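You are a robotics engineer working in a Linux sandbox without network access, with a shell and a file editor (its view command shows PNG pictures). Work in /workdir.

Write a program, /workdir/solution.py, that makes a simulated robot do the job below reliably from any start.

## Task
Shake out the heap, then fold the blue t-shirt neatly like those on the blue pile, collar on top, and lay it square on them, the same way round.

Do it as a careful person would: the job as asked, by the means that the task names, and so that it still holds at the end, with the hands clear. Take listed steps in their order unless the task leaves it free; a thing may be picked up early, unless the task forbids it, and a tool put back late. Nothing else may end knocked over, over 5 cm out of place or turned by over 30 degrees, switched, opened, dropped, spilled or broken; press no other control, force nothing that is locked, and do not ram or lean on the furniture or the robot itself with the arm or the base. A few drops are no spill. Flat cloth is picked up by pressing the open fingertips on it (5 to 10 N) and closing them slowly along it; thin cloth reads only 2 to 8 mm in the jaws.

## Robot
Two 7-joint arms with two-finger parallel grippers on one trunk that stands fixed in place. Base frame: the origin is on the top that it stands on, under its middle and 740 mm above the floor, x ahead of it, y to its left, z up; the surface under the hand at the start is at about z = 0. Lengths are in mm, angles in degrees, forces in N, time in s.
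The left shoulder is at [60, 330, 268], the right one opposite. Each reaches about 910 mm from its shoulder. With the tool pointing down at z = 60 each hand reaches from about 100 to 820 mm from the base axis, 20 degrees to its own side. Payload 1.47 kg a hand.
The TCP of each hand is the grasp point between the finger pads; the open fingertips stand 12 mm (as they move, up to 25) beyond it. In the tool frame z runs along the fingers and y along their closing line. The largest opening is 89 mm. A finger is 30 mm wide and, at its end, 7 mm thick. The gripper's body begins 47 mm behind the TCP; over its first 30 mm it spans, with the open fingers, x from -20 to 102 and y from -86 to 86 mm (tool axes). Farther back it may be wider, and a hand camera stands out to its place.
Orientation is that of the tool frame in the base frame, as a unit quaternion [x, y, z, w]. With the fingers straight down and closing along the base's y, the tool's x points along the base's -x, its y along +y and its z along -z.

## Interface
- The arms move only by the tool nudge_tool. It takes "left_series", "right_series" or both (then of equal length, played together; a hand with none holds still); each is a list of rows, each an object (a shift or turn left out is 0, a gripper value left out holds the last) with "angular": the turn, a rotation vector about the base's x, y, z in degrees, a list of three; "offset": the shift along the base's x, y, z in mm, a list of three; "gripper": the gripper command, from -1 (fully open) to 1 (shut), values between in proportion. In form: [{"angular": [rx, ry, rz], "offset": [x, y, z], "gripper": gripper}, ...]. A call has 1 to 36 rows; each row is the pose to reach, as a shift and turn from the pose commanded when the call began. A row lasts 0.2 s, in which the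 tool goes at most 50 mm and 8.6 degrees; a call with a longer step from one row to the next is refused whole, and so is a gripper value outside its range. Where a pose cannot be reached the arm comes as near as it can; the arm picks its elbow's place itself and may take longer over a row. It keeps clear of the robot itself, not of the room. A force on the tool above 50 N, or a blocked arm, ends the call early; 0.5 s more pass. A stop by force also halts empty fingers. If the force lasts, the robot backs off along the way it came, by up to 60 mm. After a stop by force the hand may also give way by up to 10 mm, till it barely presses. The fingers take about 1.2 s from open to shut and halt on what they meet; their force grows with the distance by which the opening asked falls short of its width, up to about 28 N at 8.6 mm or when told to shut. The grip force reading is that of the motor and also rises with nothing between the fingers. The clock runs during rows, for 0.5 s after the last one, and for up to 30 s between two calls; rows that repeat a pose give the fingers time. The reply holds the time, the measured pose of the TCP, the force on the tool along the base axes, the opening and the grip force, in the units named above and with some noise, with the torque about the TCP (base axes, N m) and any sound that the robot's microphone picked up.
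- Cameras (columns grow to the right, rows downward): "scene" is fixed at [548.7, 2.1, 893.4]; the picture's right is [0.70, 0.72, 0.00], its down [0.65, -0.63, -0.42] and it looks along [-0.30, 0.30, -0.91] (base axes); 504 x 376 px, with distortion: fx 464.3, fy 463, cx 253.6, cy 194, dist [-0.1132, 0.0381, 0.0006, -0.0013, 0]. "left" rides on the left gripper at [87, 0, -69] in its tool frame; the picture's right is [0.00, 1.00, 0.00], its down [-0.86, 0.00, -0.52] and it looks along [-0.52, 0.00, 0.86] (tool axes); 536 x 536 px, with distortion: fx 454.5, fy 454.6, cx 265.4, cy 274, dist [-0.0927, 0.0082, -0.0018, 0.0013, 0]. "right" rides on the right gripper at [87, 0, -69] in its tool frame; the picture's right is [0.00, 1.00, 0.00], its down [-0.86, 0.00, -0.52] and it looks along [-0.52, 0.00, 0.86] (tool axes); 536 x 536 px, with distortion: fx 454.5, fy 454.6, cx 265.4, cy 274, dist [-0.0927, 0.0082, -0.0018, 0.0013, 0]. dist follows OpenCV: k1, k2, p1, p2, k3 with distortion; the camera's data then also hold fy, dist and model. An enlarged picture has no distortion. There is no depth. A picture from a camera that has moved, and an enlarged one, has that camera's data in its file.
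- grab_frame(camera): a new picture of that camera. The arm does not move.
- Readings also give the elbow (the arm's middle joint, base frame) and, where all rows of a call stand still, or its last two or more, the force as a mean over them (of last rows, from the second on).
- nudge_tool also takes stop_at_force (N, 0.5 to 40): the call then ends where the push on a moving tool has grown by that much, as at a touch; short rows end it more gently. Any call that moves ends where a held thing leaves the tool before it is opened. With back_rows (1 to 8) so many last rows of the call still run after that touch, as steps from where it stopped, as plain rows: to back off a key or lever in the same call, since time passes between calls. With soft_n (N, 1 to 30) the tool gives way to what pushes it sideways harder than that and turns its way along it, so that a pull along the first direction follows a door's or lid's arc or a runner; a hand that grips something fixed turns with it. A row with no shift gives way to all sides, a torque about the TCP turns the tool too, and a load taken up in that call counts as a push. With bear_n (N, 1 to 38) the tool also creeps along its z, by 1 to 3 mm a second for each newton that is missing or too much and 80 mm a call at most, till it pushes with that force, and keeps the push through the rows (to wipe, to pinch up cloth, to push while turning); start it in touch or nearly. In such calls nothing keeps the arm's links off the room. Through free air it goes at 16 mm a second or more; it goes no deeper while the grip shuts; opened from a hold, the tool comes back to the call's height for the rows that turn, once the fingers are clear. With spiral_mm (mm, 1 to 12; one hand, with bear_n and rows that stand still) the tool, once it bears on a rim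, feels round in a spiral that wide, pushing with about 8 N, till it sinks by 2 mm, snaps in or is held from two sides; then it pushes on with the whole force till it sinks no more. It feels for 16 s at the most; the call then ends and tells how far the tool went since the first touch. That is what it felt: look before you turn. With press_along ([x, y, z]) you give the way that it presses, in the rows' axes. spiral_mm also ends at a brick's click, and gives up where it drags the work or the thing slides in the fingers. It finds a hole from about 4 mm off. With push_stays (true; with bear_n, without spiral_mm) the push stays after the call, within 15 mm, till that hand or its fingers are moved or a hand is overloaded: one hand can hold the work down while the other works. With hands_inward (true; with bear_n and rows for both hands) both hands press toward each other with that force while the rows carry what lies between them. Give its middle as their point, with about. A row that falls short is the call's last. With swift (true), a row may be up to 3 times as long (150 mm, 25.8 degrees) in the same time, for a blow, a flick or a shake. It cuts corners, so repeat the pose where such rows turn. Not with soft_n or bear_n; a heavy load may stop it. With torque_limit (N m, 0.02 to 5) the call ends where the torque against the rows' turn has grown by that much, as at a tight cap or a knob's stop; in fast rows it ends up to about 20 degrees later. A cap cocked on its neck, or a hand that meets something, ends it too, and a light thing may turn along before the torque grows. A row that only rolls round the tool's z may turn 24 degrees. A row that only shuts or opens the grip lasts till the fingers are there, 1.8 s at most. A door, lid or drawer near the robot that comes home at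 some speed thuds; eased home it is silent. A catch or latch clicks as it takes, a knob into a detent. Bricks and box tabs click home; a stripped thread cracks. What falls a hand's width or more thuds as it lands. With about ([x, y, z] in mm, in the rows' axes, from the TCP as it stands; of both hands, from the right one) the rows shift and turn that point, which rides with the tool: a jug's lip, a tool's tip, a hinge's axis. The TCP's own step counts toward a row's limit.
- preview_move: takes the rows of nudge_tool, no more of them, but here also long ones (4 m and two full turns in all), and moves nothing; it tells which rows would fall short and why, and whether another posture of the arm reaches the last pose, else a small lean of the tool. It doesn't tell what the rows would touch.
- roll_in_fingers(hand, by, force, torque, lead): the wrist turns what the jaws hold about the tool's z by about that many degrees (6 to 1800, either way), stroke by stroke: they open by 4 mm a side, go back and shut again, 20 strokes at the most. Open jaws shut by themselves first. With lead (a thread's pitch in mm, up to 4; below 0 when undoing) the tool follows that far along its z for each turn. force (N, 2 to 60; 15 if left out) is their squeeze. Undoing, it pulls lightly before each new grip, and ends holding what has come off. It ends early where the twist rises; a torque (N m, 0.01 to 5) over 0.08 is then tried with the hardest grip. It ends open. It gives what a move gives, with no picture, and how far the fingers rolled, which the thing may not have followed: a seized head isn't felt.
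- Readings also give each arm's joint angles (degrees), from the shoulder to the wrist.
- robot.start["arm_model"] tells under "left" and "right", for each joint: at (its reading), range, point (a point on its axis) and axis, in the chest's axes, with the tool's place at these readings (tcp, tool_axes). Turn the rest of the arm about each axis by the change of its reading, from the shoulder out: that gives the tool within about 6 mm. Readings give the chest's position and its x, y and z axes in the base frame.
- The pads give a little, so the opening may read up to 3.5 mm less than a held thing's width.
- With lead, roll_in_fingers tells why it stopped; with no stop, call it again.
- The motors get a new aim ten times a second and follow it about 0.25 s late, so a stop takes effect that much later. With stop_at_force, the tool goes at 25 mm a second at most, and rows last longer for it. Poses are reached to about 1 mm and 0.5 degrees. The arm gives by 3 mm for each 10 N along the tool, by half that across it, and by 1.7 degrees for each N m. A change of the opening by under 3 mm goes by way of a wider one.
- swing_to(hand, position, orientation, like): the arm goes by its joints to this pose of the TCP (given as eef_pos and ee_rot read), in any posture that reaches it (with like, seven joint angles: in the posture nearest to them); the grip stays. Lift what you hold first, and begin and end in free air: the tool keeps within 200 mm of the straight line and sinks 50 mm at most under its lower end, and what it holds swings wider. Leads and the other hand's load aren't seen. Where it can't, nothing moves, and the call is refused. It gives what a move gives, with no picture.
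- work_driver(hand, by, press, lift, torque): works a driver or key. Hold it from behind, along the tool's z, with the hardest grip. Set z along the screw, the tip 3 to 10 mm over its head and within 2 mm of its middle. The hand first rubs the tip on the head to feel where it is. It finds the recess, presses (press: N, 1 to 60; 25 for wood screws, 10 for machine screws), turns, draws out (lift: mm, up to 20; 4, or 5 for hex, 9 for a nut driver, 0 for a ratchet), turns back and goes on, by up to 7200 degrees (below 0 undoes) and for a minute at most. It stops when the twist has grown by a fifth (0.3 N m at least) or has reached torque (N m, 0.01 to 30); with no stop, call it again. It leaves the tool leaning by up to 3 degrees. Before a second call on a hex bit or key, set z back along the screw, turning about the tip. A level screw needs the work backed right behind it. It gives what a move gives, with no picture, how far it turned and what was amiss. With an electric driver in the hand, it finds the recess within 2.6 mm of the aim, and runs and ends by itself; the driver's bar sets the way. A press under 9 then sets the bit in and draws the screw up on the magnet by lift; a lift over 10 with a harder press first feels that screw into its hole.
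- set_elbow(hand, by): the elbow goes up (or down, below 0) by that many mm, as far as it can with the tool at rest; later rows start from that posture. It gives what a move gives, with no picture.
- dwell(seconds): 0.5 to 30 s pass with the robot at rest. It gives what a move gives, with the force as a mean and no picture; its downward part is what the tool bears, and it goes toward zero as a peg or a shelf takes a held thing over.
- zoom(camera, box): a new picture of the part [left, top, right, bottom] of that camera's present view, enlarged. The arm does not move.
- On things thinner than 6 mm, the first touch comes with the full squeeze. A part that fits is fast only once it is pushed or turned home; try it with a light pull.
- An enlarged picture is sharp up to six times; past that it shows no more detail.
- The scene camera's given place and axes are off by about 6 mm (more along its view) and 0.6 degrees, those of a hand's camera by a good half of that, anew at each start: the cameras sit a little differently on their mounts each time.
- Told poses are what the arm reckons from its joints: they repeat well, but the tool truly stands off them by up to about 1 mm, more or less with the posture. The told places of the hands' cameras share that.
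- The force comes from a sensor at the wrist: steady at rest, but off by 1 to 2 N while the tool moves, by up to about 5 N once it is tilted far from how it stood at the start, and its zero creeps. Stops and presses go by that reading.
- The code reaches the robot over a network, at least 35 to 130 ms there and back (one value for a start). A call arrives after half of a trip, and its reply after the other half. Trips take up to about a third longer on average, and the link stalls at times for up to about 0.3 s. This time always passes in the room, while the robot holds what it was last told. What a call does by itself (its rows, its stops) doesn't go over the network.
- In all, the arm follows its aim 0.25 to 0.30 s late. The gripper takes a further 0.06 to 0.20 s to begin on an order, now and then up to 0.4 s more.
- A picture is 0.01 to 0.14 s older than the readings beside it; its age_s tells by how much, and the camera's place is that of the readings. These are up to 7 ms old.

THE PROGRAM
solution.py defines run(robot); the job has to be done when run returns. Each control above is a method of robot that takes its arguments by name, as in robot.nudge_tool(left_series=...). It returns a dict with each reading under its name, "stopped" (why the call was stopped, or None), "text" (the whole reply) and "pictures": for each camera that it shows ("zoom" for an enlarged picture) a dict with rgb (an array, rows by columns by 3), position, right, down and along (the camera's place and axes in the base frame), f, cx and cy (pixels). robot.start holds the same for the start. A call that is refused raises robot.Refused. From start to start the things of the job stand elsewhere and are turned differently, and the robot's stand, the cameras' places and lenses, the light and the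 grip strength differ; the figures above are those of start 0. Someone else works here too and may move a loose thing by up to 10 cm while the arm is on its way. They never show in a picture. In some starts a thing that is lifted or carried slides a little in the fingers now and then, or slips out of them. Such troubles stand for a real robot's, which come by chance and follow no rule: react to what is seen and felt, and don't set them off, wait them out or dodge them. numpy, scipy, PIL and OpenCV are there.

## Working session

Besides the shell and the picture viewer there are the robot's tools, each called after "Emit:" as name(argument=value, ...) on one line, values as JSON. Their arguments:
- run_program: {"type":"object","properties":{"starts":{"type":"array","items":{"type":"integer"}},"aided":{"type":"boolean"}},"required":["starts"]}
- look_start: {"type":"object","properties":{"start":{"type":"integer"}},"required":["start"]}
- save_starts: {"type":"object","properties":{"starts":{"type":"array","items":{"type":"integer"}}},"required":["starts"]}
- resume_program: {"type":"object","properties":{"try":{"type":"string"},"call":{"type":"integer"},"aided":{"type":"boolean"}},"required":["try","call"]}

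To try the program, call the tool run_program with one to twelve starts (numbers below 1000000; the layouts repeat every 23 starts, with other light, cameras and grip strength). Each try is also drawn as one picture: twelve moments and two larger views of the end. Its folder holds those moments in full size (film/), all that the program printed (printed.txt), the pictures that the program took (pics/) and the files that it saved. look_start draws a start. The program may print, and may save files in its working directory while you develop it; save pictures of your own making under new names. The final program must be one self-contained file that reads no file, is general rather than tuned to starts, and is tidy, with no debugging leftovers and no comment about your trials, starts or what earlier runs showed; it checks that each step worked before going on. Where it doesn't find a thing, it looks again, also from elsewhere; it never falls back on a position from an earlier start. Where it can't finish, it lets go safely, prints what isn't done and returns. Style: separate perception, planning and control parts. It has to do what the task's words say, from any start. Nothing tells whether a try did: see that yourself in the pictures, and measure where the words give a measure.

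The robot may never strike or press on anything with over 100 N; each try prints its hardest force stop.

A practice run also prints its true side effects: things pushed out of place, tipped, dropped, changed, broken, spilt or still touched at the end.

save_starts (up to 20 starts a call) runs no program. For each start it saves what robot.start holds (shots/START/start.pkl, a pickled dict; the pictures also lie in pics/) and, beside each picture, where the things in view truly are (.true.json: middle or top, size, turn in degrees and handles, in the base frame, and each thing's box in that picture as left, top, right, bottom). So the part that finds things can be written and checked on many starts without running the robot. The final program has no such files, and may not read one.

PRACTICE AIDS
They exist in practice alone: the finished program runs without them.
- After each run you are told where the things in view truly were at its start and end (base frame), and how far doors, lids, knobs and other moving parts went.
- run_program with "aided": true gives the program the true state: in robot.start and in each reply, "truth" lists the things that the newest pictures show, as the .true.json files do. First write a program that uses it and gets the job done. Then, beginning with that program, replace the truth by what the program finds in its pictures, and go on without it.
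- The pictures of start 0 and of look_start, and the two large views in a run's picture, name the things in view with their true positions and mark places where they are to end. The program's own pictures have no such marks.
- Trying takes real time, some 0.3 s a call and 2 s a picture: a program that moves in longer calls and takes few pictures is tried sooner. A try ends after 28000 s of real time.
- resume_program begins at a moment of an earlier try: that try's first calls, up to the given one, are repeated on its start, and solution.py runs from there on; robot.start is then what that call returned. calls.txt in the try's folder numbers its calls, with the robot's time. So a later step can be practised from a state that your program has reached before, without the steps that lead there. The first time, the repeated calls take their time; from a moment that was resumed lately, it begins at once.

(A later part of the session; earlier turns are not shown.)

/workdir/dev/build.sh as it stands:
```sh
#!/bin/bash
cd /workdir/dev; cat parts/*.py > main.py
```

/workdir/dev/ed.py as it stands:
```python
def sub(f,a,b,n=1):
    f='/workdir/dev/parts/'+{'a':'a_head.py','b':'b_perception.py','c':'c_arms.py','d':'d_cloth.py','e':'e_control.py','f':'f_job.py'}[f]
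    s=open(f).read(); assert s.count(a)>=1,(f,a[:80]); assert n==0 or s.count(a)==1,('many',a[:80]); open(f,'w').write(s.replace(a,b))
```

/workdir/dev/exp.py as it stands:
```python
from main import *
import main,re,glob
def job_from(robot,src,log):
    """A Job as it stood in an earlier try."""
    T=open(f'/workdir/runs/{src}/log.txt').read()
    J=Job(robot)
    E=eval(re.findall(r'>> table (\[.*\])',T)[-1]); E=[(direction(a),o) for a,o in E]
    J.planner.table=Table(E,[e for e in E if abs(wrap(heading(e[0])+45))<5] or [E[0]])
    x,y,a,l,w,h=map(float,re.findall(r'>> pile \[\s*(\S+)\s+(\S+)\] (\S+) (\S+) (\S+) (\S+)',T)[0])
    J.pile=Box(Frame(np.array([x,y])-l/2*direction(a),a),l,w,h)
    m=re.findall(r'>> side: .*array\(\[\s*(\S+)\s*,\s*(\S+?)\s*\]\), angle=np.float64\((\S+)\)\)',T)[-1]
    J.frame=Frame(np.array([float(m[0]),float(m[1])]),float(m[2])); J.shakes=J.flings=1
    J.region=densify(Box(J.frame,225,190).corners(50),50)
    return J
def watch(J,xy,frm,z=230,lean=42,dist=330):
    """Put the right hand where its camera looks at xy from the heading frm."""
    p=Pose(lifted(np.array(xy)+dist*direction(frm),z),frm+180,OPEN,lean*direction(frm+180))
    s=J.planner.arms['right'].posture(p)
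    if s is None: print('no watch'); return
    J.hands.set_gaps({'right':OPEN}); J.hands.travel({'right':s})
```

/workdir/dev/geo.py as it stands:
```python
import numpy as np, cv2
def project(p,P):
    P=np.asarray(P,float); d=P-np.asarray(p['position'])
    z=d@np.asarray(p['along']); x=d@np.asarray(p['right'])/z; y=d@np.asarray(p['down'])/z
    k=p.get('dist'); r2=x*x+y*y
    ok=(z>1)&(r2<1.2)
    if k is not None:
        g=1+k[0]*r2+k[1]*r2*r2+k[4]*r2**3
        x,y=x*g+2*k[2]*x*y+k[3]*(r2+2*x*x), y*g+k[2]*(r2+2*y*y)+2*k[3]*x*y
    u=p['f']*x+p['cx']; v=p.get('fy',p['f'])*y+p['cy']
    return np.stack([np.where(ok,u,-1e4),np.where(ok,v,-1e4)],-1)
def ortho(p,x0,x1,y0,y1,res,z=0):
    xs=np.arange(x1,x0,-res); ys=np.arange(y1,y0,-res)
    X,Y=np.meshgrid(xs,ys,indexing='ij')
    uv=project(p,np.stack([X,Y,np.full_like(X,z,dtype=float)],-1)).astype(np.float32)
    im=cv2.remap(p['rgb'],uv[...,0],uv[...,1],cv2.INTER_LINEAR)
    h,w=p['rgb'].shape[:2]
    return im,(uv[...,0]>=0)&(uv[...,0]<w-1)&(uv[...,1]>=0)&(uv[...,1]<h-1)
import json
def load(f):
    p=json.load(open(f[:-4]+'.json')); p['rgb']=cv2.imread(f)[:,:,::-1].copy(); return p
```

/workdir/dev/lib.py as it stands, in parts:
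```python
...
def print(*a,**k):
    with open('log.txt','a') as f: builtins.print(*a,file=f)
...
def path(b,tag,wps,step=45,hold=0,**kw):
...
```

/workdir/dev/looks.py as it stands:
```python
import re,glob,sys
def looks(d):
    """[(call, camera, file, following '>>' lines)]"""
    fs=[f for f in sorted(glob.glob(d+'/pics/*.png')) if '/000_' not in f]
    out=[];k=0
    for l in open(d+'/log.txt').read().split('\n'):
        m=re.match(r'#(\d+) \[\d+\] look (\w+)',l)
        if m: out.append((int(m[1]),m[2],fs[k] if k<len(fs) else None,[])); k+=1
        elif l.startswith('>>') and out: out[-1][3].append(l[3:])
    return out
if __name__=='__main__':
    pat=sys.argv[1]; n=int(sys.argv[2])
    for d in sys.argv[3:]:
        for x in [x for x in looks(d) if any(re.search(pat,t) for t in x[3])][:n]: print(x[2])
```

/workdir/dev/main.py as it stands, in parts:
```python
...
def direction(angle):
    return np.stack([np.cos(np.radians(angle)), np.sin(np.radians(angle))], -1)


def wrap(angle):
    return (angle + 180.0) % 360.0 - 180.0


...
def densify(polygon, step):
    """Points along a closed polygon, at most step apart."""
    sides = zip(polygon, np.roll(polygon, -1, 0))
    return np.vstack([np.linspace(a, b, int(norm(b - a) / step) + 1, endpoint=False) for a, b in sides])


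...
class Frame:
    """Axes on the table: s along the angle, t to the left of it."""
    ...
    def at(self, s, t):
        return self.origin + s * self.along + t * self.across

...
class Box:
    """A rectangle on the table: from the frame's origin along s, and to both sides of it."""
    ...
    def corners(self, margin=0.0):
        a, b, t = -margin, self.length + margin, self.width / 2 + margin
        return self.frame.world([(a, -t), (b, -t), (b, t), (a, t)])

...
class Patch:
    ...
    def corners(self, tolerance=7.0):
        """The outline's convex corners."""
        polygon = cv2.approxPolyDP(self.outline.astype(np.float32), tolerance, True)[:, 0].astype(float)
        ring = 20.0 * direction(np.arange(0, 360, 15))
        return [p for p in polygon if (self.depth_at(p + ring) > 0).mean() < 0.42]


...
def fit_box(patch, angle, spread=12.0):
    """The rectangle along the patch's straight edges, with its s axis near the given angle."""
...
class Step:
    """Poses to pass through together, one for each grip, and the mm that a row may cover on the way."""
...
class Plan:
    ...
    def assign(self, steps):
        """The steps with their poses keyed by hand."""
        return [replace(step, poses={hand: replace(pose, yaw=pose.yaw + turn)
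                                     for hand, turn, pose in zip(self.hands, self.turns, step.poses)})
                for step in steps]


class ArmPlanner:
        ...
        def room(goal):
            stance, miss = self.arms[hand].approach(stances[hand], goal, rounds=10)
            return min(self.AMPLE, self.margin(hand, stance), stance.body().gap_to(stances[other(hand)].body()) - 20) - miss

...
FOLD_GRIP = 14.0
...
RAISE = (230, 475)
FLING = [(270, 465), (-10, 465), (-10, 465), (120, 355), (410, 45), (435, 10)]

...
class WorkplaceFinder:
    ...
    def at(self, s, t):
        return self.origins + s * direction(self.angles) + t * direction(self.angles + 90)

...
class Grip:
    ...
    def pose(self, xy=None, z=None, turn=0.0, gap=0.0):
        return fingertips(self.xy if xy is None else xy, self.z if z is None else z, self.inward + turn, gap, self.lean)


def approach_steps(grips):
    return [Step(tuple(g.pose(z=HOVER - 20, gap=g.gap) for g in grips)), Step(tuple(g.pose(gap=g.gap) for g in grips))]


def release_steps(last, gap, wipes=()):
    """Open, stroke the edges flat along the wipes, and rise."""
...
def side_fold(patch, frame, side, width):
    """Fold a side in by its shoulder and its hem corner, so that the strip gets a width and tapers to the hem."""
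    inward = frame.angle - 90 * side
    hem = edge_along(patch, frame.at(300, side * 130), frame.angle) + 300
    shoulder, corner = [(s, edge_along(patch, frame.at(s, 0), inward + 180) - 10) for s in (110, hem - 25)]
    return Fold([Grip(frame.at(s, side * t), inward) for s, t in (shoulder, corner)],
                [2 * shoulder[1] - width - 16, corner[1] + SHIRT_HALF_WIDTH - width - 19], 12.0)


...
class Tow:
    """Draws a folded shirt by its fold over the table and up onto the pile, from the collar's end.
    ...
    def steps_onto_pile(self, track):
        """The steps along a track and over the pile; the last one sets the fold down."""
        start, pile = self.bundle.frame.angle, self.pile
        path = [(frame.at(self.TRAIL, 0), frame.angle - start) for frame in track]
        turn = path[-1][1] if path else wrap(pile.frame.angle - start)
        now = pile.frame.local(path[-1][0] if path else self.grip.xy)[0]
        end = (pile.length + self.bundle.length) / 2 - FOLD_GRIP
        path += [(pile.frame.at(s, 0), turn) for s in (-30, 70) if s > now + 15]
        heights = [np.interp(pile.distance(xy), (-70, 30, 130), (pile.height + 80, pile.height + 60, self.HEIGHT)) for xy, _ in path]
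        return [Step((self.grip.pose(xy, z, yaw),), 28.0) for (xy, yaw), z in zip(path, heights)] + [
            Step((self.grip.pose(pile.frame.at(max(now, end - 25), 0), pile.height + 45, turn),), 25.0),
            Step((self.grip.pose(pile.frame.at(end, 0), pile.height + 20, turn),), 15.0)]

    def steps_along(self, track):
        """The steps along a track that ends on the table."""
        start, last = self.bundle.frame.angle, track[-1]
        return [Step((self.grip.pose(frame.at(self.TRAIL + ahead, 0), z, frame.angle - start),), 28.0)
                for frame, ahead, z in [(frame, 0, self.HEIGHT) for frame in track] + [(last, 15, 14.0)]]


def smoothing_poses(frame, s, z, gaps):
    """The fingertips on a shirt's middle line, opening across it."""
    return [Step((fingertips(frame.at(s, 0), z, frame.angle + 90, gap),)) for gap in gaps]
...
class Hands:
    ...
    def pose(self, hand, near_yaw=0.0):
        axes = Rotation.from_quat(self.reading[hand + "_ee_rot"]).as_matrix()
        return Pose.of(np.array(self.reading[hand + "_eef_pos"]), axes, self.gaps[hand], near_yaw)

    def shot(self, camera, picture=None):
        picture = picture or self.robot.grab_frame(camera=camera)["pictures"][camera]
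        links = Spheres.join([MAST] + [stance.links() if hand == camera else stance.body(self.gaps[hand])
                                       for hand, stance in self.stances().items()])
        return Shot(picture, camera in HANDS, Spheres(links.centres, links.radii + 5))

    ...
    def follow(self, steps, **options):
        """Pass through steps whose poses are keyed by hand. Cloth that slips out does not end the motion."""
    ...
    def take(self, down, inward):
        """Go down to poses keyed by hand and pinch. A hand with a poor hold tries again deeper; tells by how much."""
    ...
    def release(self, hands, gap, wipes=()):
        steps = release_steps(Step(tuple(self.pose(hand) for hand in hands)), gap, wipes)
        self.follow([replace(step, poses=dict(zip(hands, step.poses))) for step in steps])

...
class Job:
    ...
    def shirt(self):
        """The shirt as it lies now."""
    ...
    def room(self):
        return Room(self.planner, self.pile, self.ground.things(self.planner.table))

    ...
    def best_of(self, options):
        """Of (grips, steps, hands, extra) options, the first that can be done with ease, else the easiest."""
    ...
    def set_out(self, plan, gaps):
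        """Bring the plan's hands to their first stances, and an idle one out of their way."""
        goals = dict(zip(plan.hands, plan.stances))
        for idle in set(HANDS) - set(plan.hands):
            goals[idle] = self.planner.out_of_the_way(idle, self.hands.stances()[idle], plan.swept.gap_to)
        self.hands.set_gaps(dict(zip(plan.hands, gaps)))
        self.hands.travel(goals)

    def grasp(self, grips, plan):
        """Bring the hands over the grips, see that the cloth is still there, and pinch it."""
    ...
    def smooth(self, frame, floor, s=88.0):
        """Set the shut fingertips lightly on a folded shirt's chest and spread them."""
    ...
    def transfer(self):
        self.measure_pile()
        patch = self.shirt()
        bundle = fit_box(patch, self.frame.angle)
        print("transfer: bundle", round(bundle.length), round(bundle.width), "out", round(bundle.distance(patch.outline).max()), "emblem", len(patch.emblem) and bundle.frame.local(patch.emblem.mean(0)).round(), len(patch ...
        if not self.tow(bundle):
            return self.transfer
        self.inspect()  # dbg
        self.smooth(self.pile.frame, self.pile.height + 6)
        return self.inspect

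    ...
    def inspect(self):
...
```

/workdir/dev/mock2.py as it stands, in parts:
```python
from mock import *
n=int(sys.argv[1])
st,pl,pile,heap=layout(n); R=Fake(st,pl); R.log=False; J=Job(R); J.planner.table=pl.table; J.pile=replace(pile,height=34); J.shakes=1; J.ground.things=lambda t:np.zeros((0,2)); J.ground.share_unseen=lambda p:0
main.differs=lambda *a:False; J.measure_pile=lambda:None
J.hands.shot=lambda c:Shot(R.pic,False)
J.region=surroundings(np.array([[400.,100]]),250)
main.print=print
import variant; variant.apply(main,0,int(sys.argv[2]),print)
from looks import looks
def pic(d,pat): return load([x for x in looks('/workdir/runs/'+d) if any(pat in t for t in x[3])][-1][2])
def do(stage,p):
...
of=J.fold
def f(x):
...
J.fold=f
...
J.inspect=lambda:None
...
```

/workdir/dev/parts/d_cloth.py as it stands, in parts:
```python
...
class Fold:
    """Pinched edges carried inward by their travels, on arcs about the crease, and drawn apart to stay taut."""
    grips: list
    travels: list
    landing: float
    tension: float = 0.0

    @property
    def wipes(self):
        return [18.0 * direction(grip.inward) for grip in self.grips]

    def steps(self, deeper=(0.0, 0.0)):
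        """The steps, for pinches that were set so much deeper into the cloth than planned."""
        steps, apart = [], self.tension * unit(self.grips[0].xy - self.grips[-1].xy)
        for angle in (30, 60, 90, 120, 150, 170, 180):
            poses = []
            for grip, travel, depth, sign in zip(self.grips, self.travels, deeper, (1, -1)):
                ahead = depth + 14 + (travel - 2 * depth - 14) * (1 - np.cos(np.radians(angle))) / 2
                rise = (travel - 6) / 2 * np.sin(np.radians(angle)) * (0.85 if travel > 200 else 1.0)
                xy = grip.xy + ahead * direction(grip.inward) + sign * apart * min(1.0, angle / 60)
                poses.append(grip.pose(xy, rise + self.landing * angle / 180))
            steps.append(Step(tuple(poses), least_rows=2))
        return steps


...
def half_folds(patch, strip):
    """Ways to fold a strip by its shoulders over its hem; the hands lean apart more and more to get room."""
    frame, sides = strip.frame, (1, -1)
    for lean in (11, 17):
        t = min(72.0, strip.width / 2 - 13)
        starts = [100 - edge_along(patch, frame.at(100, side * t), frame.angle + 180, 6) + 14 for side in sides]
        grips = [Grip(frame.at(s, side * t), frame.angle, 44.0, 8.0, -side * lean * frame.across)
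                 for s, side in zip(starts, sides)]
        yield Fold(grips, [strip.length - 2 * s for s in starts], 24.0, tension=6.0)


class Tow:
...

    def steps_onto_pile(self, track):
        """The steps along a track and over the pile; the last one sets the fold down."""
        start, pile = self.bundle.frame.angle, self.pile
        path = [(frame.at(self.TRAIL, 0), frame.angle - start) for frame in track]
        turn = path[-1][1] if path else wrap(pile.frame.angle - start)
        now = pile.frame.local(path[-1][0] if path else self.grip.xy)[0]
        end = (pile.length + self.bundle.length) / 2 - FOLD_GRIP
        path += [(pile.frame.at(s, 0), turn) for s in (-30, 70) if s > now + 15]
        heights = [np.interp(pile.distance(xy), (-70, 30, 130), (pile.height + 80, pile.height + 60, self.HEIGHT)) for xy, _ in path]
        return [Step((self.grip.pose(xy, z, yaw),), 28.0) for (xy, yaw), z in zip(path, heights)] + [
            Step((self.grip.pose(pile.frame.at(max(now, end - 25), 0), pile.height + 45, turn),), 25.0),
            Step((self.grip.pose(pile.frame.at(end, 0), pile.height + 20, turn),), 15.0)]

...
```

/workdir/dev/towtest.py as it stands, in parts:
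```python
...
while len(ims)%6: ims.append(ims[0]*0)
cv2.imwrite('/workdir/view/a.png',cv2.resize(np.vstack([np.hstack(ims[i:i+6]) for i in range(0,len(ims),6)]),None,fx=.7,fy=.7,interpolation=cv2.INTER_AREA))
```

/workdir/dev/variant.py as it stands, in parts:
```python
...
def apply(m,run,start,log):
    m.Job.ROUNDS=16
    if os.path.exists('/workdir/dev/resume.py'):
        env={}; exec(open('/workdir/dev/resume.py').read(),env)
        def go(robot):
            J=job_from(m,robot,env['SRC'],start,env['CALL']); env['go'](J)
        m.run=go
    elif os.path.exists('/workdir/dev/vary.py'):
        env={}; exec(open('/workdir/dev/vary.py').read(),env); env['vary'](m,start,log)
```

```bash
cd /workdir/dev; grep '>>' ../runs/036_start2403/log.txt | cut -c1-200; grep -o "'top_z': [0-9.]*" ../runs/036_start2403/log.txt | tr '\n' ' '; cat > seq.py <<'EOF'
"""seq.py size run.. : crops of all the looks that were followed by a report"""
import sys,glob,re; sys.path.insert(0,'/workdir/dev')
from looks import looks
import cv2,numpy as np
S=int(sys.argv[1]); out=[]
for r in sys.argv[2:]:
  for d in sorted(glob.glob(f'/workdir/runs/{r}*')):
    for x in looks(d):
        tag=[t.split()[0] for t in x[3] if re.match(r'\s*(spread|sleeves|side:|half:|transfer:|inspect|look:)',t)]
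        if not tag or not x[2]: continue
        im=cv2.imread(x[2]); hsv=cv2.cvtColor(im,cv2.COLOR_BGR2HSV); m=((hsv[...,0]>90)&(hsv[...,0]<115)&(hsv[...,1]>90)).astype(np.uint8)
        k,lab,st,c=cv2.connectedComponentsWithStats(m); i=1+np.argmax(st[1:,4]); cx,cy=st[i,0]+st[i,2]/2,st[i,1]+st[i,3]/2; h=int(max(st[i,2:4])/2+14)
        y=cv2.resize(cv2.getRectSubPix(im,(2*h,2*h),(cx,cy)),(S,S),interpolation=cv2.INTER_AREA); cv2.putText(y,f'{d[-4:]} #{x[0]} {tag[-1]}',(3,14),0,.45,(0,0,255),1,cv2.LINE_AA); out.append(y)
w=min(1500//S,len(out))
while len(out)%w: out.append(out[0]*0)
cv2.imwrite('/workdir/view/a.png',np.vstack([np.hstack(out[i:i+w]) for i in range(0,len(out),w)]))
EOF
python3 seq.py 340 036
```

```text
>> sleeves [[111.0, 191.0], [108.0, -224.0]]
>>   plan ('left', 'right') (0, 0) 28
>> pinch {'left': 3.9, 'right': 3.9}
>> sleeves []
>> side: misfit 3.7 Frame(origin=array([249.50594153, 221.06425658]), angle=np.float64(-47.28018620926889))
>>   plan ('left', 'right') (0, 180) 19
>> pinch {'left': 4.4, 'right': 3.7}
>> side: misfit 2.3 Frame(origin=array([246.90787328, 225.02039101]), angle=np.float64(-44.92904060755143))
>>   plan ('left', 'right') (180, 0) 23
>> pinch {'left': 3.2, 'right': 2.3}
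>> half: strip 440 179 out 12 [(60, 97, 90), (130, 91, 88), (200, 88, 88), (300, 85, 86), (400, 78, 82)]
>>   plan ('left', 'right') (0, 0) -3
>>   plan ('left', 'right') (0, 0) 3
>> pinch {'left': 3.9, 'right': 4.4}
>> pile [418. 522.] 143.5 217 178 36
>> transfer: bundle 224 192 out 7 emblem [118.  -5.] 7304
>>   plan ('left',) (0,) 23
>> pinch {'left': 6.0}
>> inspect: box 218 190 -3.5 s 0.0 11.0 t -6.0 15.0 emblem [125.   2.] 6678
>>   contact 16
>> inspect: box 221 192 -4.5 s -1.0 11.0 t -6.0 18.0 emblem [123.   2.] 6968
'top_z': 30.0 'top_z': 31.0 'top_z': 41.0 'top_z': 44.0 'top_z': 41.0 'top_z': 80.0 'top_z': 77.0 
```

View /workdir/view/a.png

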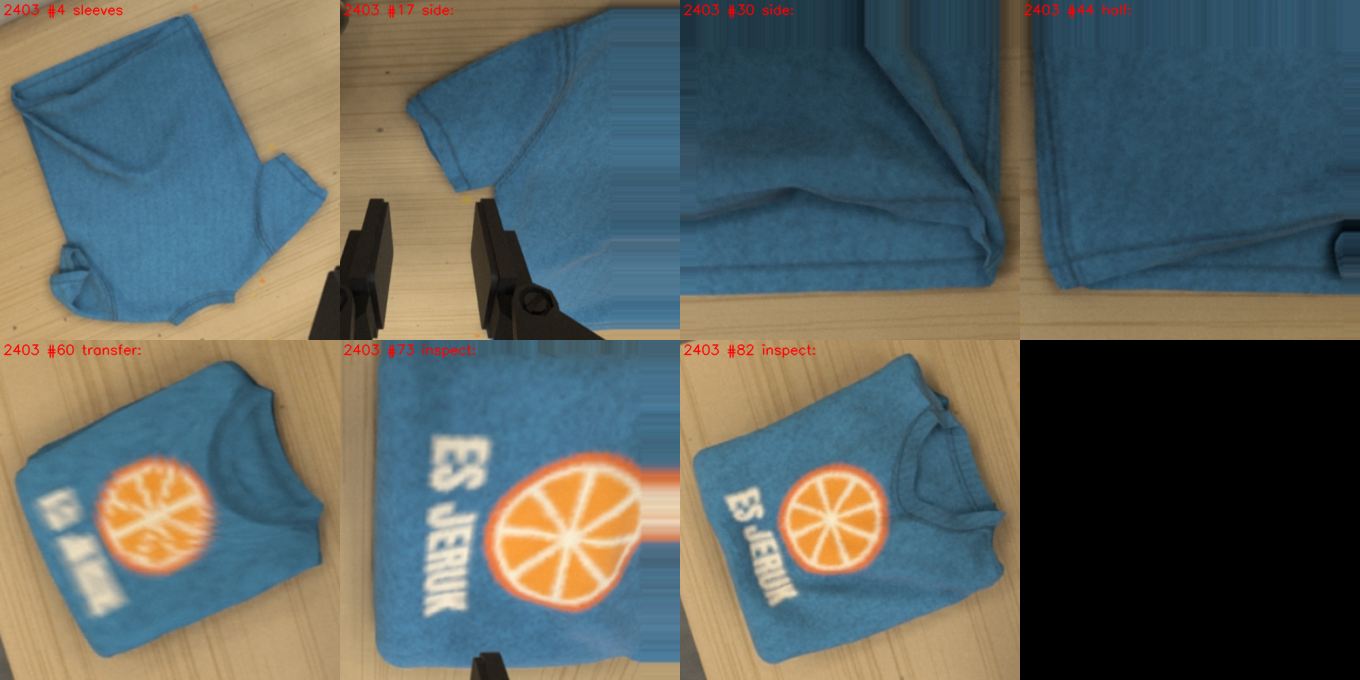

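```bash
cd /workdir/dev; ls ../runs/036_start2403/pics | grep png | tr '\n' ' '; python3 - <<'EOF'
s=open('looks.py').read()
s=s.replace("    out=[];k=0\n","    out=[];k=0; n=len(re.findall(r'\\] look \\w+',open(d+'/log.txt').read())); fs=fs[-n:] if 0<n<len(fs) else fs\n")
open('looks.py','w').write(s)
EOF
python3 seq.py 360 036
```

```text
075_left.png 080_right.png 085_left.png 086_right.png 096_left.png 101_left.png 102_right.png 111_right.png 116_left.png 117_right.png 128_left.png 133_left.png 134_right.png 143_left.png 146_right.png 151_left.png 162_left.png 172_left.png 
```

View /workdir/view/a.png

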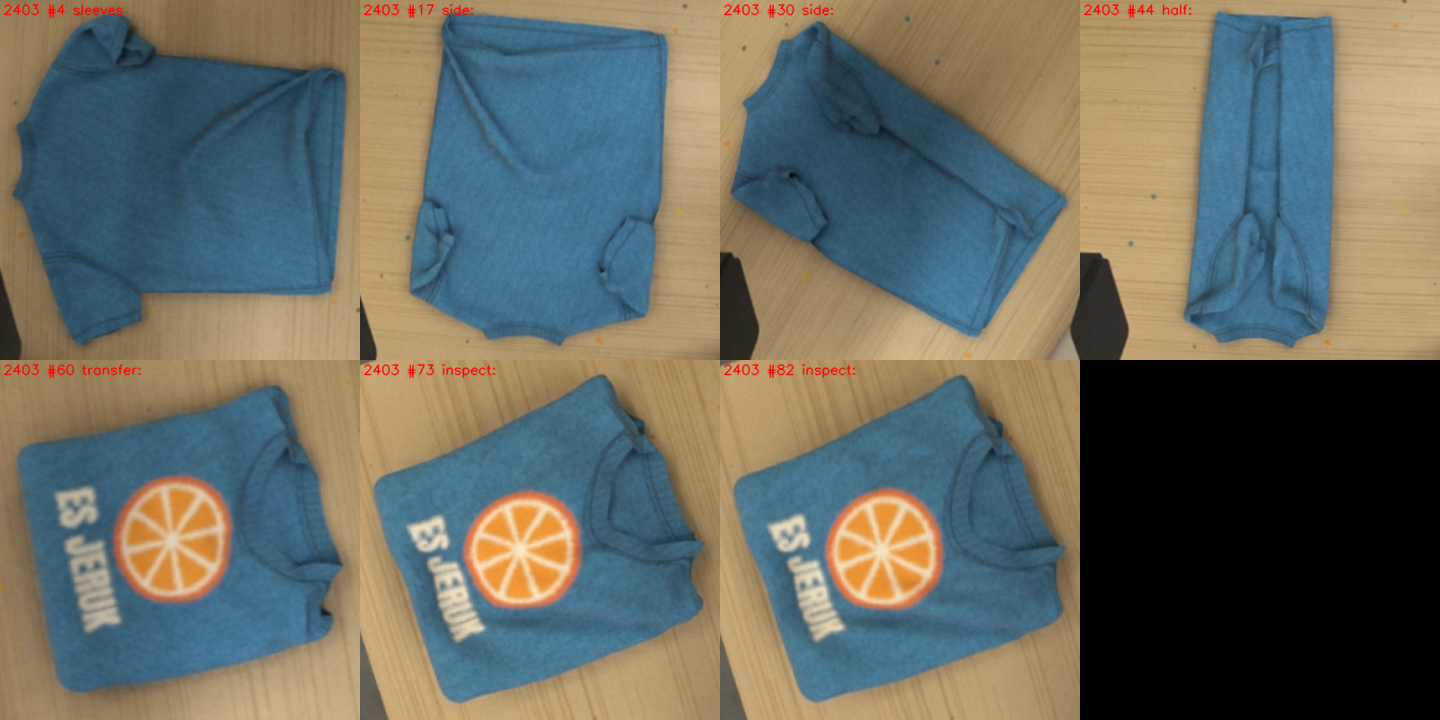

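```bash
cd /workdir/dev; for d in ../runs/035_start*; do grep -h '>> places' $d/log.txt | tail -1 | sed 's/np.float64//g' | cut -c1-130; grep -h 'flat?' $d/log.txt | tail -1 | sed 's/.*Frame//' ; done; cat mock.py layouts.py
```

```text
>> places 0 [([243.0, 295.0], (322.5), 23), ([566.0, -45.0], (157.5), -4), ([223.0, 237.0], (315.0), 6)] [0.0, 0.0]
(origin=array([247.04949309, 204.97438285]), angle=np.float64(-44.33900932045822))
>> places 0 [([243.0, 275.0], (322.5), 23), ([586.0, -25.0], (157.5), 18), ([223.0, 237.0], (315.0), 14)] [0.08, 0.0]
(origin=array([255.58366878, 207.63745257]), angle=np.float64(-46.614509562090916))
>> places 48 [([154.0, 225.0], (337.5), 22), ([586.0, -5.0], (157.5), 10), ([223.0, 237.0], (315.0), 14)] [0.0, 0.0]
(origin=array([229.63148333, 225.78815467]), angle=np.float64(-47.61959495735459))
>> places 0 [([207.0, 271.0], (330.0), 35), ([615.0, 102.0], (165.0), 23), ([223.0, 237.0], (315.0), 14)] [0.03, 0.0]
(origin=array([246.76635449, 228.15421456]), angle=np.float64(-45.0290645460376))
>> places 0 [([243.0, 275.0], (322.5), 23), ([586.0, -25.0], (157.5), 14), ([223.0, 237.0], (315.0), 14)] [0.0, 0.0]
(origin=array([236.05732754, 223.47375651]), angle=np.float64(-45.74854527132061))
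>> places 0 [([243.0, 275.0], (322.5), 23), ([566.0, -45.0], (157.5), -6), ([223.0, 217.0], (315.0), 8)] [0.05, 0.0]
(origin=array([252.47349222, 200.86979479]), angle=np.float64(-46.51832201128343))
>> places 0 [([245.0, 317.0], (307.5), 16), ([223.0, 217.0], (315.0), 9)] [0.0, 0.0]
(origin=array([239.8259881 , 209.14867841]), angle=np.float64(-44.74526792176357))
>> places 0 [([243.0, 275.0], (322.5), 23), ([586.0, -25.0], (157.5), 16), ([223.0, 237.0], (315.0), 14)] [0.0, 0.0]
(origin=array([240.88749378, 216.38804896]), angle=np.float64(-44.98221771367787))
>> places 0 [([243.0, 275.0], (322.5), 23), ([566.0, -25.0], (157.5), 1), ([223.0, 237.0], (315.0), 10)] [0.03, 0.0]
(origin=array([247.56545524, 235.79532909]), angle=np.float64(-47.37284694669722))
>> places 216 [([223.0, 295.0], (322.5), 31), ([615.0, 102.0], (165.0), 22), ([223.0, 237.0], (315.0), 14)] [0.0, 0.0]
(origin=array([246.94939105, 220.11153482]), angle=np.float64(-47.463793594202116))
>> places 0 [([243.0, 275.0], (322.5), 23), ([223.0, 217.0], (315.0), 9)] [0.08, 0.0]
(origin=array([242.59347027, 193.94699005]), angle=np.float64(-46.14890502124149))
>> places 334 [([207.0, 331.0], (330.0), 48), ([621.0, 211.0], (172.5), 31), ([223.0, 237.0], (315.0), 14)] [0.0, 0.0]
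(origin=array([250.71873615, 214.09004773]), angle=np.float64(-47.24750923453189))
from layouts import *
import main
from geo import load
class Fake:
    class Refused(Exception): pass
    def __init__(s,st,pl):
        s.start=st; s.pl=pl; s.st={h:pl.arms[h].stance(np.array(st[h+'_joint angles'])) for h in HANDS}; s.g={h:89 for h in HANDS}; s.t=0; s.minm=999; s.log=True
    def reply(s):
        r={'stopped':None}
        for h in HANDS:
            r.update({h+'_eef_pos':s.st[h].tcp.tolist(),h+'_ee_rot':Rotation.from_matrix(s.st[h].axes).as_quat().tolist(),h+'_joint angles':s.st[h].joints.tolist(),h+'_finger_gap':max(s.g[h],4),h+'_wrist_force':[0,0,0]})
        return r
    def nudge_tool(s,**k):
        o=dict(s.st); n=max(len(k.get(h+'_series',[])) for h in HANDS); m=999; assert n<=36; prev={h:(np.zeros(3),np.eye(3)) for h in HANDS}
        for i in range(n):
            for h in HANDS:
                if h+'_series' in k:
                    r=k[h+'_series'][i]; off=np.array(r.get('offset',[0,0,0])); M=turn_matrix(np.radians(r.get('angular',[0,0,0]))); f=3 if k.get('swift') else 1
                    assert norm(off-prev[h][0])<=50*f and np.degrees(norm(turn_vector(M@prev[h][1].T)))<=8.6*f; prev[h]=(off,M)
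                    P=type('P',(),dict(position=o[h].tcp+off,axes=M@o[h].axes)); s.st[h],miss=s.pl.arms[h].approach(s.st[h],P,rounds=20); s.g[h]=(1-r['gripper'])*44.5
                    m=min(m,s.pl.margin(h,s.st[h],s.g[h]))
            m=min(m,s.st['left'].body(s.g['left']).gap_to(s.st['right'].body(s.g['right'])))
        s.t+=n*.2+.5; s.minm=min(s.minm,m)
        if s.log: print(f'   nudge {n} m{m:.0f}',[s.st[h].tcp.round().astype(int).tolist() for h in HANDS])
        return s.reply()
    def swing_to(s,hand,position,orientation,like):
        d=np.abs(s.st[hand].joints-like).max(); s.t+=.8+d/48; s.st[hand]=s.pl.arms[hand].stance(np.array(like))
        if s.log: print('   swing',hand,round(d),np.round(position).astype(int).tolist(),np.round(like).astype(int).tolist())
        return s.reply()
    def grab_frame(s,camera): return {'pictures':{camera:s.pic}}
if __name__=='__main__':
    st,pl,pile,heap=layout(2); R=Fake(st,pl); J=Job(R); J.planner.table=pl.table; J.pile=pile; J.shakes=1; J.ground.things=lambda t:np.zeros((0,2)); J.ground.share_unseen=lambda p:0
    main.differs=lambda *a:False; J.measure_pile=lambda:None
    osh=J.hands.shot; J.hands.shot=lambda c:Shot(R.pic,False)
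    J.region=surroundings(np.array([[400.,100]]),200)
    def do(stage,f):
        R.pic=load('/workdir/runs/'+f); J.patch=None; t=time.time(); n=stage(); print('==',f,'->',n and n.__name__,round(time.time()-t,1),'t',round(R.t))
    g=lambda d:sorted(glob.glob(f'/workdir/runs/{d}/pics/*left.png'))
    J.shakes=0; do(J.spread,'020_start2302/pics/007_right.png')
    do(J.spread,'019_start531/pics/017_left.png'); do(J.spread,'019_start531/pics/031_left.png'); do(J.fold_side,'019_start531/pics/031_left.png')
    a=g('012_start71'); print(a); do(J.fold_side,a[-2][14:]); do(J.fold_half,a[-1][14:]); a=g('017_start71'); do(J.transfer,a[-2][14:]); do(J.inspect,a[-1][14:])
import sys,glob,time,json,pickle; sys.path.insert(0,'/workdir/dev')
from main import *
def layout(n):
    st=pickle.load(open(f'/workdir/shots/{n}/start.pkl','rb')); tr=[]
    for f in glob.glob(f'/workdir/shots/{n}/pics/*.true.json'): tr+=json.load(open(f))['things']
    top=[t for t in tr if t['name'].startswith('folded') and t['centre'][2]>25][0]; heap=[t for t in tr if t['name']=='blue t-shirt'][0]
    a=top['yaw']-90; c=np.array(top['centre'][:2]); pile=Box(Frame(c-108*direction(a),a),216,178,42)
    if n==3: E=[(45,462),(-135,342),(135,900),(-45,852)]; W=[1]
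    elif n==5: E=[(0,750),(180,48),(90,756),(-90,714)]; W=[0]
    else: E=[(45,c@direction(45)+200),(-135,600),(135,246),(-45,550)]; W=[3]
    E=[(direction(a),o) for a,o in E]
    pl=ArmPlanner(st); pl.table=Table(E,[E[i] for i in W])
    return st,pl,pile,heap
def aw(p): return np.round([p@direction(45),550-p@direction(-45)]).astype(int).tolist()
if __name__=='__main__':
    for n in range(23):
        st,pl,pile,heap=layout(n); t=time.time(); W=WorkplaceFinder(Room(pl,pile,np.zeros((0,2)))); a=W.for_shaking(); b=W.for_folding()
        print(n,round(time.time()-t,1),'sep',round(norm(np.array(st['left_eef_pos'])-st['right_eef_pos'])),'pile',aw(pile.centre),'|',' | '.join(f"{aw(w.frame.origin) if n not in(3,5) else w.frame.origin.round()} {wrap(w.frame.angle):.0f} m{w.margin:.0f}" for w in a+b))
```

```bash
cd /workdir/dev; grep -n 'transfer:' -B6 -A14 ../runs/036_start2403/log.txt | cut -c1-170; tail -30 ../runs/036_start2403/calls.txt | tr '\n' ';'
```

```text
76-#57 [676] look left
77-   T {'centre': [476.0, -27.0, 15.0], 'corners': [[463.0, 102.0, 22.0], [348.0, -27.0, 22.0], [494.0, -156.0, 22.0], [619.0, -21.0, 11.0]], 'top_z': 41.0, 'own_corners
78->> pile [418. 522.] 143.5 217 178 36
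79-#58 [678] t=209.7 swing   l[382, 504, 376] g88.8 F0 r[452, -51, 376] g22.3 F1 r dq0 [35, -22, 0, 126, 0, 44, 0] 
80-#59 [679] t=211.5 nudge 1  l[383, 504, 376] g88.8 F0 r[451, -51, 375] g88.8 F1 
81-#60 [680] look right
82:>> transfer: bundle 224 192 out 7 emblem [118.  -5.] 7304
83->>   plan ('left',) (0,) 23
84-#61 [683] t=214.3 nudge 1  l[383, 504, 375] g43.7 F0 r[451, -51, 375] g88.8 F2 
85-#62 [685] t=216.4 swing   l[383, 504, 375] g43.7 F0 r[205, -78, 239] g88.8 F1 r dq2 [58, -36, 1, 147, 0, 69, -1] 
86-#63 [687] t=218.9 swing   l[409, 33, 168] g43.7 F0 r[205, -78, 239] g88.8 F0 l dq6 [34, 1, 5, 125, 0, 53, 88] 
87-#64 [688] look left
88-#65 [692] t=220.5 nudge 4  l[409, 34, 32] g43.7 F1 r[205, -78, 239] g88.8 F0 
89-#66 [708] t=222.9 nudge 9 ['bear_n'] l[410, 33, 29] g6.0 F6 r[205, -78, 239] g88.8 F1 
90->> pinch {'left': 6.0}
91-#67 [779] t=230.8 nudge 36  l[730, 407, 56] g4.8 F1 r[205, -78, 239] g88.8 F0 
92-#68 [838] t=236.0 nudge 23  l[358, 564, 104] g4.4 F0 r[205, -78, 239] g88.8 F0 
93-#69 [859] t=238.1 nudge 3 ['stop_at_force'] l[338, 580, 80] g4.4 F1 r[205, -78, 239] g88.8 F0 
94-#70 [878] t=240.5 nudge 5  l[339, 580, 170] g34.7 F1 r[205, -78, 239] g88.8 F1 
95-#71 [880] t=241.9 swing   l[383, 503, 376] g34.7 F1 r[205, -78, 239] g88.8 F1 l dq0 [-27, -45, 0, 142, 0, 52, 0] 
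96-#72 [881] t=243.6 nudge 1  l[383, 503, 376] g88.8 F0 r[205, -78, 239] g88.8 F1 
111 202.2 s nudge_tool;112 204.1 s swing_to;113 206.0 s swing_to;114 207.9 s nudge_tool;115 208.0 s grab_frame;116 209.7 s swing_to;117 211.5 s nudge_tool;118 211.6 s grab_frame;119 214.3 s nudge_tool;120 216.4 s swing_to;121 218.9 s swing_to;122 219.0 s grab_frame;123 220.5 s nudge_tool;124 222.9 s nudge_tool;125 230.8 s nudge_tool;126 236.0 s nudge_tool;127 238.1 s nudge_tool;128 240.5 s nudge_tool;129 241.9 s swing_to;130 243.6 s nudge_tool;131 243.7 s grab_frame;132 245.3 s nudge_tool;133 247.6 s swing_to;134 248.6 s nudge_tool;135 250.7 s nudge_tool;136 252.7 s nudge_tool;137 254.0 s nudge_tool;138 256.1 s swing_to;139 257.3 s nudge_tool;140 257.4 s grab_frame;
```

```bash
cd /workdir/dev; python3 - <<'EOF'
from ed import sub
s=open('parts/d_cloth.py').read()
a=s.index('    def steps_along(self'); b=s.index('def smoothing_poses')
s=s[:a]+'''    def steps_through_air(self, winding):
        """The steps that lift the shirt till it hangs, turn it, and lay it out toward the pile and onto it."""
        bundle, pile, grip = self.bundle, self.pile, self.grip
        turn = wrap(pile.frame.angle - bundle.frame.angle) + 360 * winding
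        clear = pile.height + bundle.length + 20
        path = [(grip.xy - back * bundle.frame.along, grip.z + share * (clear - grip.z), 0)
                for back, share in ((10, 0.35), (50, 0.7), (110, 1.0))]
        path += [(pile.frame.at(s, 0), z, turn) for s, z in ((-70, clear), (-60, bundle.length - 25), (0, pile.height + 125), (90, pile.height + 80))]
        return [Step((grip.pose(*place),), 28.0) for place in path] + self.steps_down(90, turn)

    def steps_down(self, now, turn):
        """The last steps over the pile, from a place s on it; they set the fold down."""
        pile = self.pile
        end = (pile.length + self.bundle.length) / 2 - FOLD_GRIP
        return [Step((self.grip.pose(pile.frame.at(max(now, end - 25), 0), pile.height + 45, turn),), 25.0),
                Step((self.grip.pose(pile.frame.at(end, 0), pile.height + 20, turn),), 15.0)]


'''+s[b:]
open('parts/d_cloth.py','w').write(s)
sub('d','''        end = (pile.length + self.bundle.length) / 2 - FOLD_GRIP
        path += [(pile.frame.at(s, 0), turn) for s in (-30, 70)''','''        path += [(pile.frame.at(s, 0), turn) for s in (-30, 70)''')
sub('d''','''zip(path, heights)] + [
            Step((self.grip.pose(pile.frame.at(max(now, end - 25), 0), pile.height + 45, turn),), 25.0),
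            Step((self.grip.pose(pile.frame.at(end, 0), pile.height + 20, turn),), 15.0)]
''','''zip(path, heights)] + self.steps_down(now, turn)
''')
sub('d','(410, 45), (435, 10)]','(400, 45), (425, 10)]')
sub('d','[2 * shoulder[1] - width - 16,','[2 * shoulder[1] - width - 4,')
EOF
./build.sh; cat > resume.py <<'EOF'
from main import *
import main
from exp import watch
SRC='036_start2403'; CALL=60
def go(J):
    H=J.hands; P=J.pile
    J.frame=Frame(J.frame.at(450,0),J.frame.angle+180); J.region=densify(Box(J.frame,220,180).corners(50),50)
    patch=J.shirt(); bundle=fit_box(patch,J.frame.angle); main.print('transfer:',bundle)
    for rep in range(2):
        tow=Tow(bundle,P)
        grips,plan,steps=J.best_of(([tow.grip],s+release_steps(s[-1],35.0),None,s) for s in map(tow.steps_through_air,(0,1,-1)))
        if rep: J.set_out(plan,[44]); H.take(plan.assign(approach_steps(grips))[1].poses,{plan.hands[0]:tow.grip.inward})
        else: J.grasp(grips,plan)
        H.follow(plan.assign(steps[:4]))
        if not rep: watch(J,P.frame.at(-70,0),-70,z=200,lean=50,dist=330)
        H.shot('right'); main.print('look:')
        H.follow(plan.assign(steps[4:-1])); H.follow(plan.assign(steps[-1:]),stop_at_force=2.5); H.release(plan.hands,35.0)
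        J.inspect(); bundle=replace(bundle,frame=Frame(P.frame.at(2,0),P.frame.angle))
EOF
```

```text
(no output)
```

Emit:
resume_program(try="036_start2403", call=118, aided=true)

```text
start 2403: the program ran to its end; ended at 212 s after 0 calls; force stops 0; side effects: none; picture: runs/037_start2403/film.png
truly, at the start (base frame, mm): blue t-shirt middle [589.0, 242.0, 36.0], its own corners (two of the hem, then the upper outer ends) [[522.0, 285.0, 2.0], [589.0, 255.0, 2.0], [580.0, 139.0, 1.0], [587.0, 342.0, 1.0]], the middle of its top edge [652.0, 187.0, 5.0], 19% lying open; folded blue t-shirt middle [414.0, 518.0, 31.0], turned -127.0 degrees; folded blue t-shirt middle [430.0, 518.0, 10.0], turned -129.0 degrees
truly, at the end (base frame, mm): blue t-shirt middle [476.0, -27.0, 15.0], its own corners (two of the hem, then the upper outer ends) [[523.0, -70.0, 4.0], [518.0, -86.0, 3.0], [464.0, -51.0, 33.0], [504.0, -31.0, 27.0]], the middle of its top edge [565.0, -104.0, 2.0], 27% lying open; folded blue t-shirt middle [414.0, 518.0, 31.0], turned -127.0 degrees; folded blue t-shirt middle [430.0, 518.0, 10.0], turned -129.0 degrees
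in go
    J=job_from(m,robot,env['SRC'],start,env['CALL']); env['go'](J)
  File "/workdir/dev/variant.py", line 11, in job_from
    E=eval(re.findall(r'>> table (\[.*\])',T)[-1]); E=[(direction(a),o) for a,o in E]
           ~~~~~~~~~~~~~~~~~~~~~~~~~~~~~~~~~~^^^^
IndexError: list index out of range
```

```bash
cd /workdir/dev; sed -i "s/SRC='036_start2403'; CALL=60/SRC='035_start2403'; CALL=110/" resume.py; grep -n '>> pile\|>> side' ../runs/035_start2403/log.txt | cut -c1-150
```

```text
20:>> pile [417. 522.] 143.9 217 178 36
83:>> side: misfit 3.9 Frame(origin=array([246.94939105, 220.11153482]), angle=np.float64(-47.463793594202116))
101:>> side: misfit 2.3 Frame(origin=array([252.3184517, 218.0500679]), angle=np.float64(-44.837091343421434))
136:>> pile [418. 521.] 143.7 217 178 36
```

Emit:
resume_program(try="036_start2403", call=118, aided=true)

```text
start 2403: the program ran to its end; ended at 263 s after 28 calls; force stops 0; side effects: none; picture: runs/038_start2403/film.png
truly, at the start (base frame, mm): blue t-shirt middle [589.0, 242.0, 36.0], its own corners (two of the hem, then the upper outer ends) [[522.0, 285.0, 2.0], [589.0, 255.0, 2.0], [580.0, 139.0, 1.0], [587.0, 342.0, 1.0]], the middle of its top edge [652.0, 187.0, 5.0], 19% lying open; folded blue t-shirt middle [414.0, 518.0, 31.0], turned -127.0 degrees; folded blue t-shirt middle [430.0, 518.0, 10.0], turned -129.0 degrees
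truly, at the end (base frame, mm): blue t-shirt middle [419.0, 517.0, 52.0], its own corners (two of the hem, then the upper outer ends) [[537.0, 479.0, 53.0], [460.0, 479.0, 58.0], [459.0, 464.0, 64.0], [551.0, 575.0, 10.0]], the middle of its top edge [457.0, 411.0, 62.0], 32% lying open; folded blue t-shirt middle [414.0, 518.0, 31.0], turned -126.0 degrees; folded blue t-shirt middle [430.0, 518.0, 10.0], turned -129.0 degrees
```

```bash
cd /workdir/dev; grep '>>' ../runs/038_start2403/log.txt | cut -c1-200; python3 seq.py 300 038
```

```text
>> transfer: Box(frame=Frame(origin=array([ 564.31213047, -108.15802654]), angle=np.float64(137.66290865657857)), length=np.float64(224.1137698131491), width=np.float64(191.7598134613418), height=0.0)
>>   plan ('left',) (0,) 76
>> pinch {'left': 6.0}
>> no watch
>> look:
>> inspect: box 220 190 -6.5 s 0.0 11.0 t -6.0 28.0 emblem [125.   2.] 6869
>>   plan ('left',) (0,) 115
>> pinch {'left': 6.4}
>> look:
>> inspect: box 224 219 -3.5 s -14.0 12.0 t -45.0 39.0 emblem [134.  16.] 5447Traceback (most recent call last):
  File "/workdir/dev/seq.py", line 12, in <module>
    k,lab,st,c=cv2.connectedComponentsWithStats(m); i=1+np.argmax(st[1:,4]); cx,cy=st[i,0]+st[i,2]/2,st[i,1]+st[i,3]/2; h=int(max(st[i,2:4])/2+14)
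                                                        ~~~~~~~~~^^^^^^^^^^
    return _wrapfunc(a, 'argmax', axis=axis, out=out, **kwds)
    return bound(*args, **kwds)
ValueError: attempt to get argmax of an empty sequence
```

View /workdir/view/a.png

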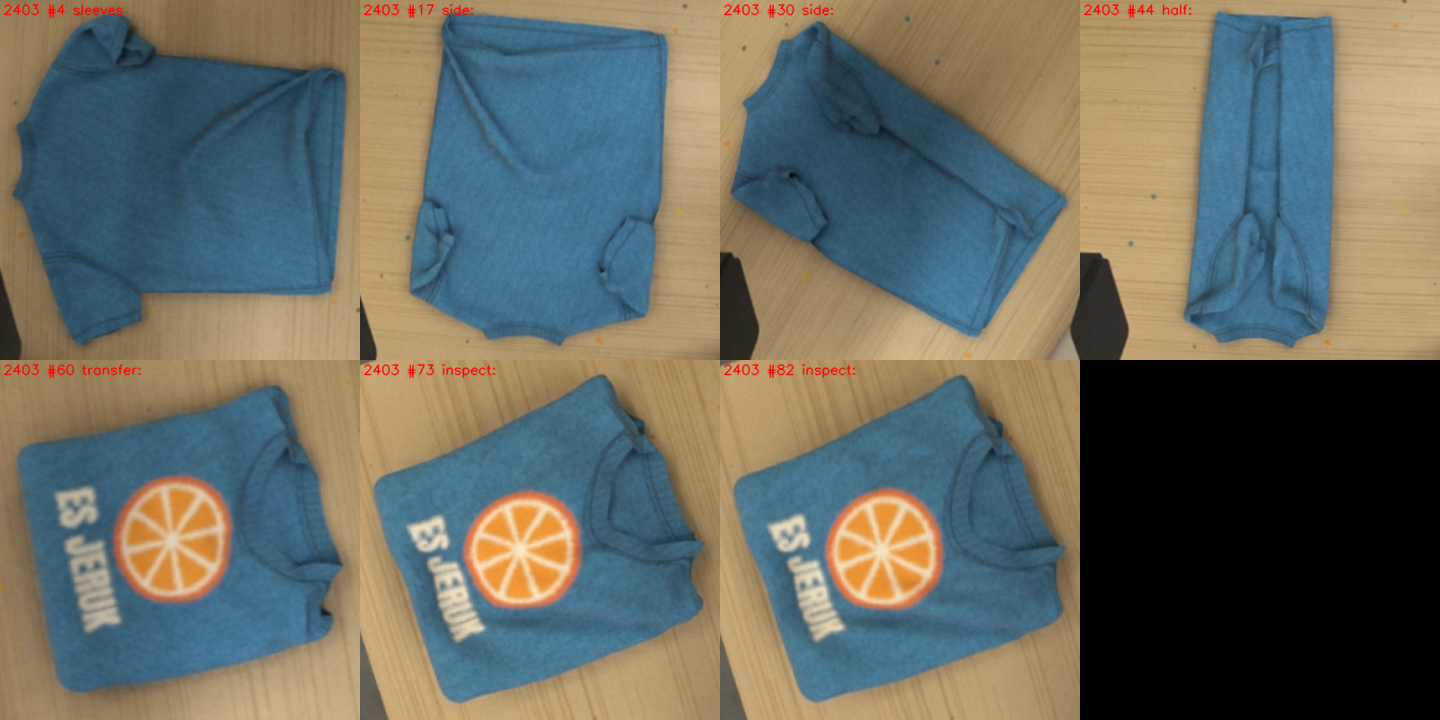

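```bash
cd /workdir/dev; sed -i "s/        k,lab,st,c=cv2.connectedComponentsWithStats(m); i=1/        if m.sum()<50: continue\n        k,lab,st,c=cv2.connectedComponentsWithStats(m); i=1/" seq.py; python3 seq.py 340 038
```

```text
(no output)
```

View /workdir/view/a.png

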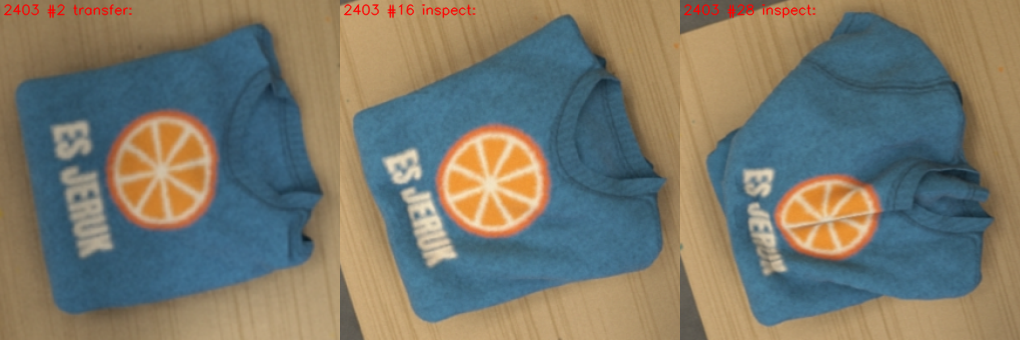

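```bash
cd /workdir/dev; mv resume.py resume_old.py; python3 - <<'EOF'
from ed import sub
s=open('parts/d_cloth.py').read(); o=open('parts_v35/d_cloth.py').read()
s=s[:s.index('    def steps_onto_pile')]+o[o.index('    def steps_onto_pile'):]
open('parts/d_cloth.py','w').write(s)
sub('d','''    tension: float = 0.0

''','''    tension: float = 0.0
    reaching: float = 0.0

''')
sub('d','''                poses.append(grip.pose(xy, rise + self.landing * angle / 180))''','''                lean = grip.lean + self.reaching * angle / 180 * direction(grip.inward)
                poses.append(replace(grip, lean=lean).pose(xy, rise + self.landing * angle / 180))''')
sub('d','''the hands lean apart more and more to get room."""
    frame, sides = strip.frame, (1, -1)
    for lean in (11, 17):''','''the hands lean apart and ahead to get room."""
    frame, sides = strip.frame, (1, -1)
    for reaching, lean in itertools.product((0, 12, 24), (11, 17)):''')
sub('d','24.0, tension=6.0)','24.0, 6.0, reaching)')
sub('f','''        self.inspect()  # dbg
        self.smooth(self.pile.frame, self.pile.height + 6)
        return self.inspect''','''        return self.inspect''')
EOF
./build.sh; python3 mock2.py 10 0 | tail -12
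```

```text
  plan ('left', 'right') (0, 180) 30
pinch {'left': 4, 'right': 4}
== fold_side 0.5 t 35 12.41199182998588
half: strip 444 179 out 4 [(60, 89, 92), (130, 90, 89), (200, 90, 89), (300, 88, 89), (400, 86, 89)]
  plan ('left', 'right') (0, 0) 17
pinch {'left': 4, 'right': 4}
== transfer 0.6 t 55 12.41199182998588
transfer: bundle 221 187 out 4 emblem [124.  -5.] 6332
  plan ('left',) (0,) 62
pinch {'left': 4}
== <lambda> 0.9 t 81 12.41199182998588
Frame(origin=array([435.48079573, 384.24628775]), angle=np.float64(136.0)) Frame(origin=array([433.68869844, 385.97689599]), angle=-224.0)
```

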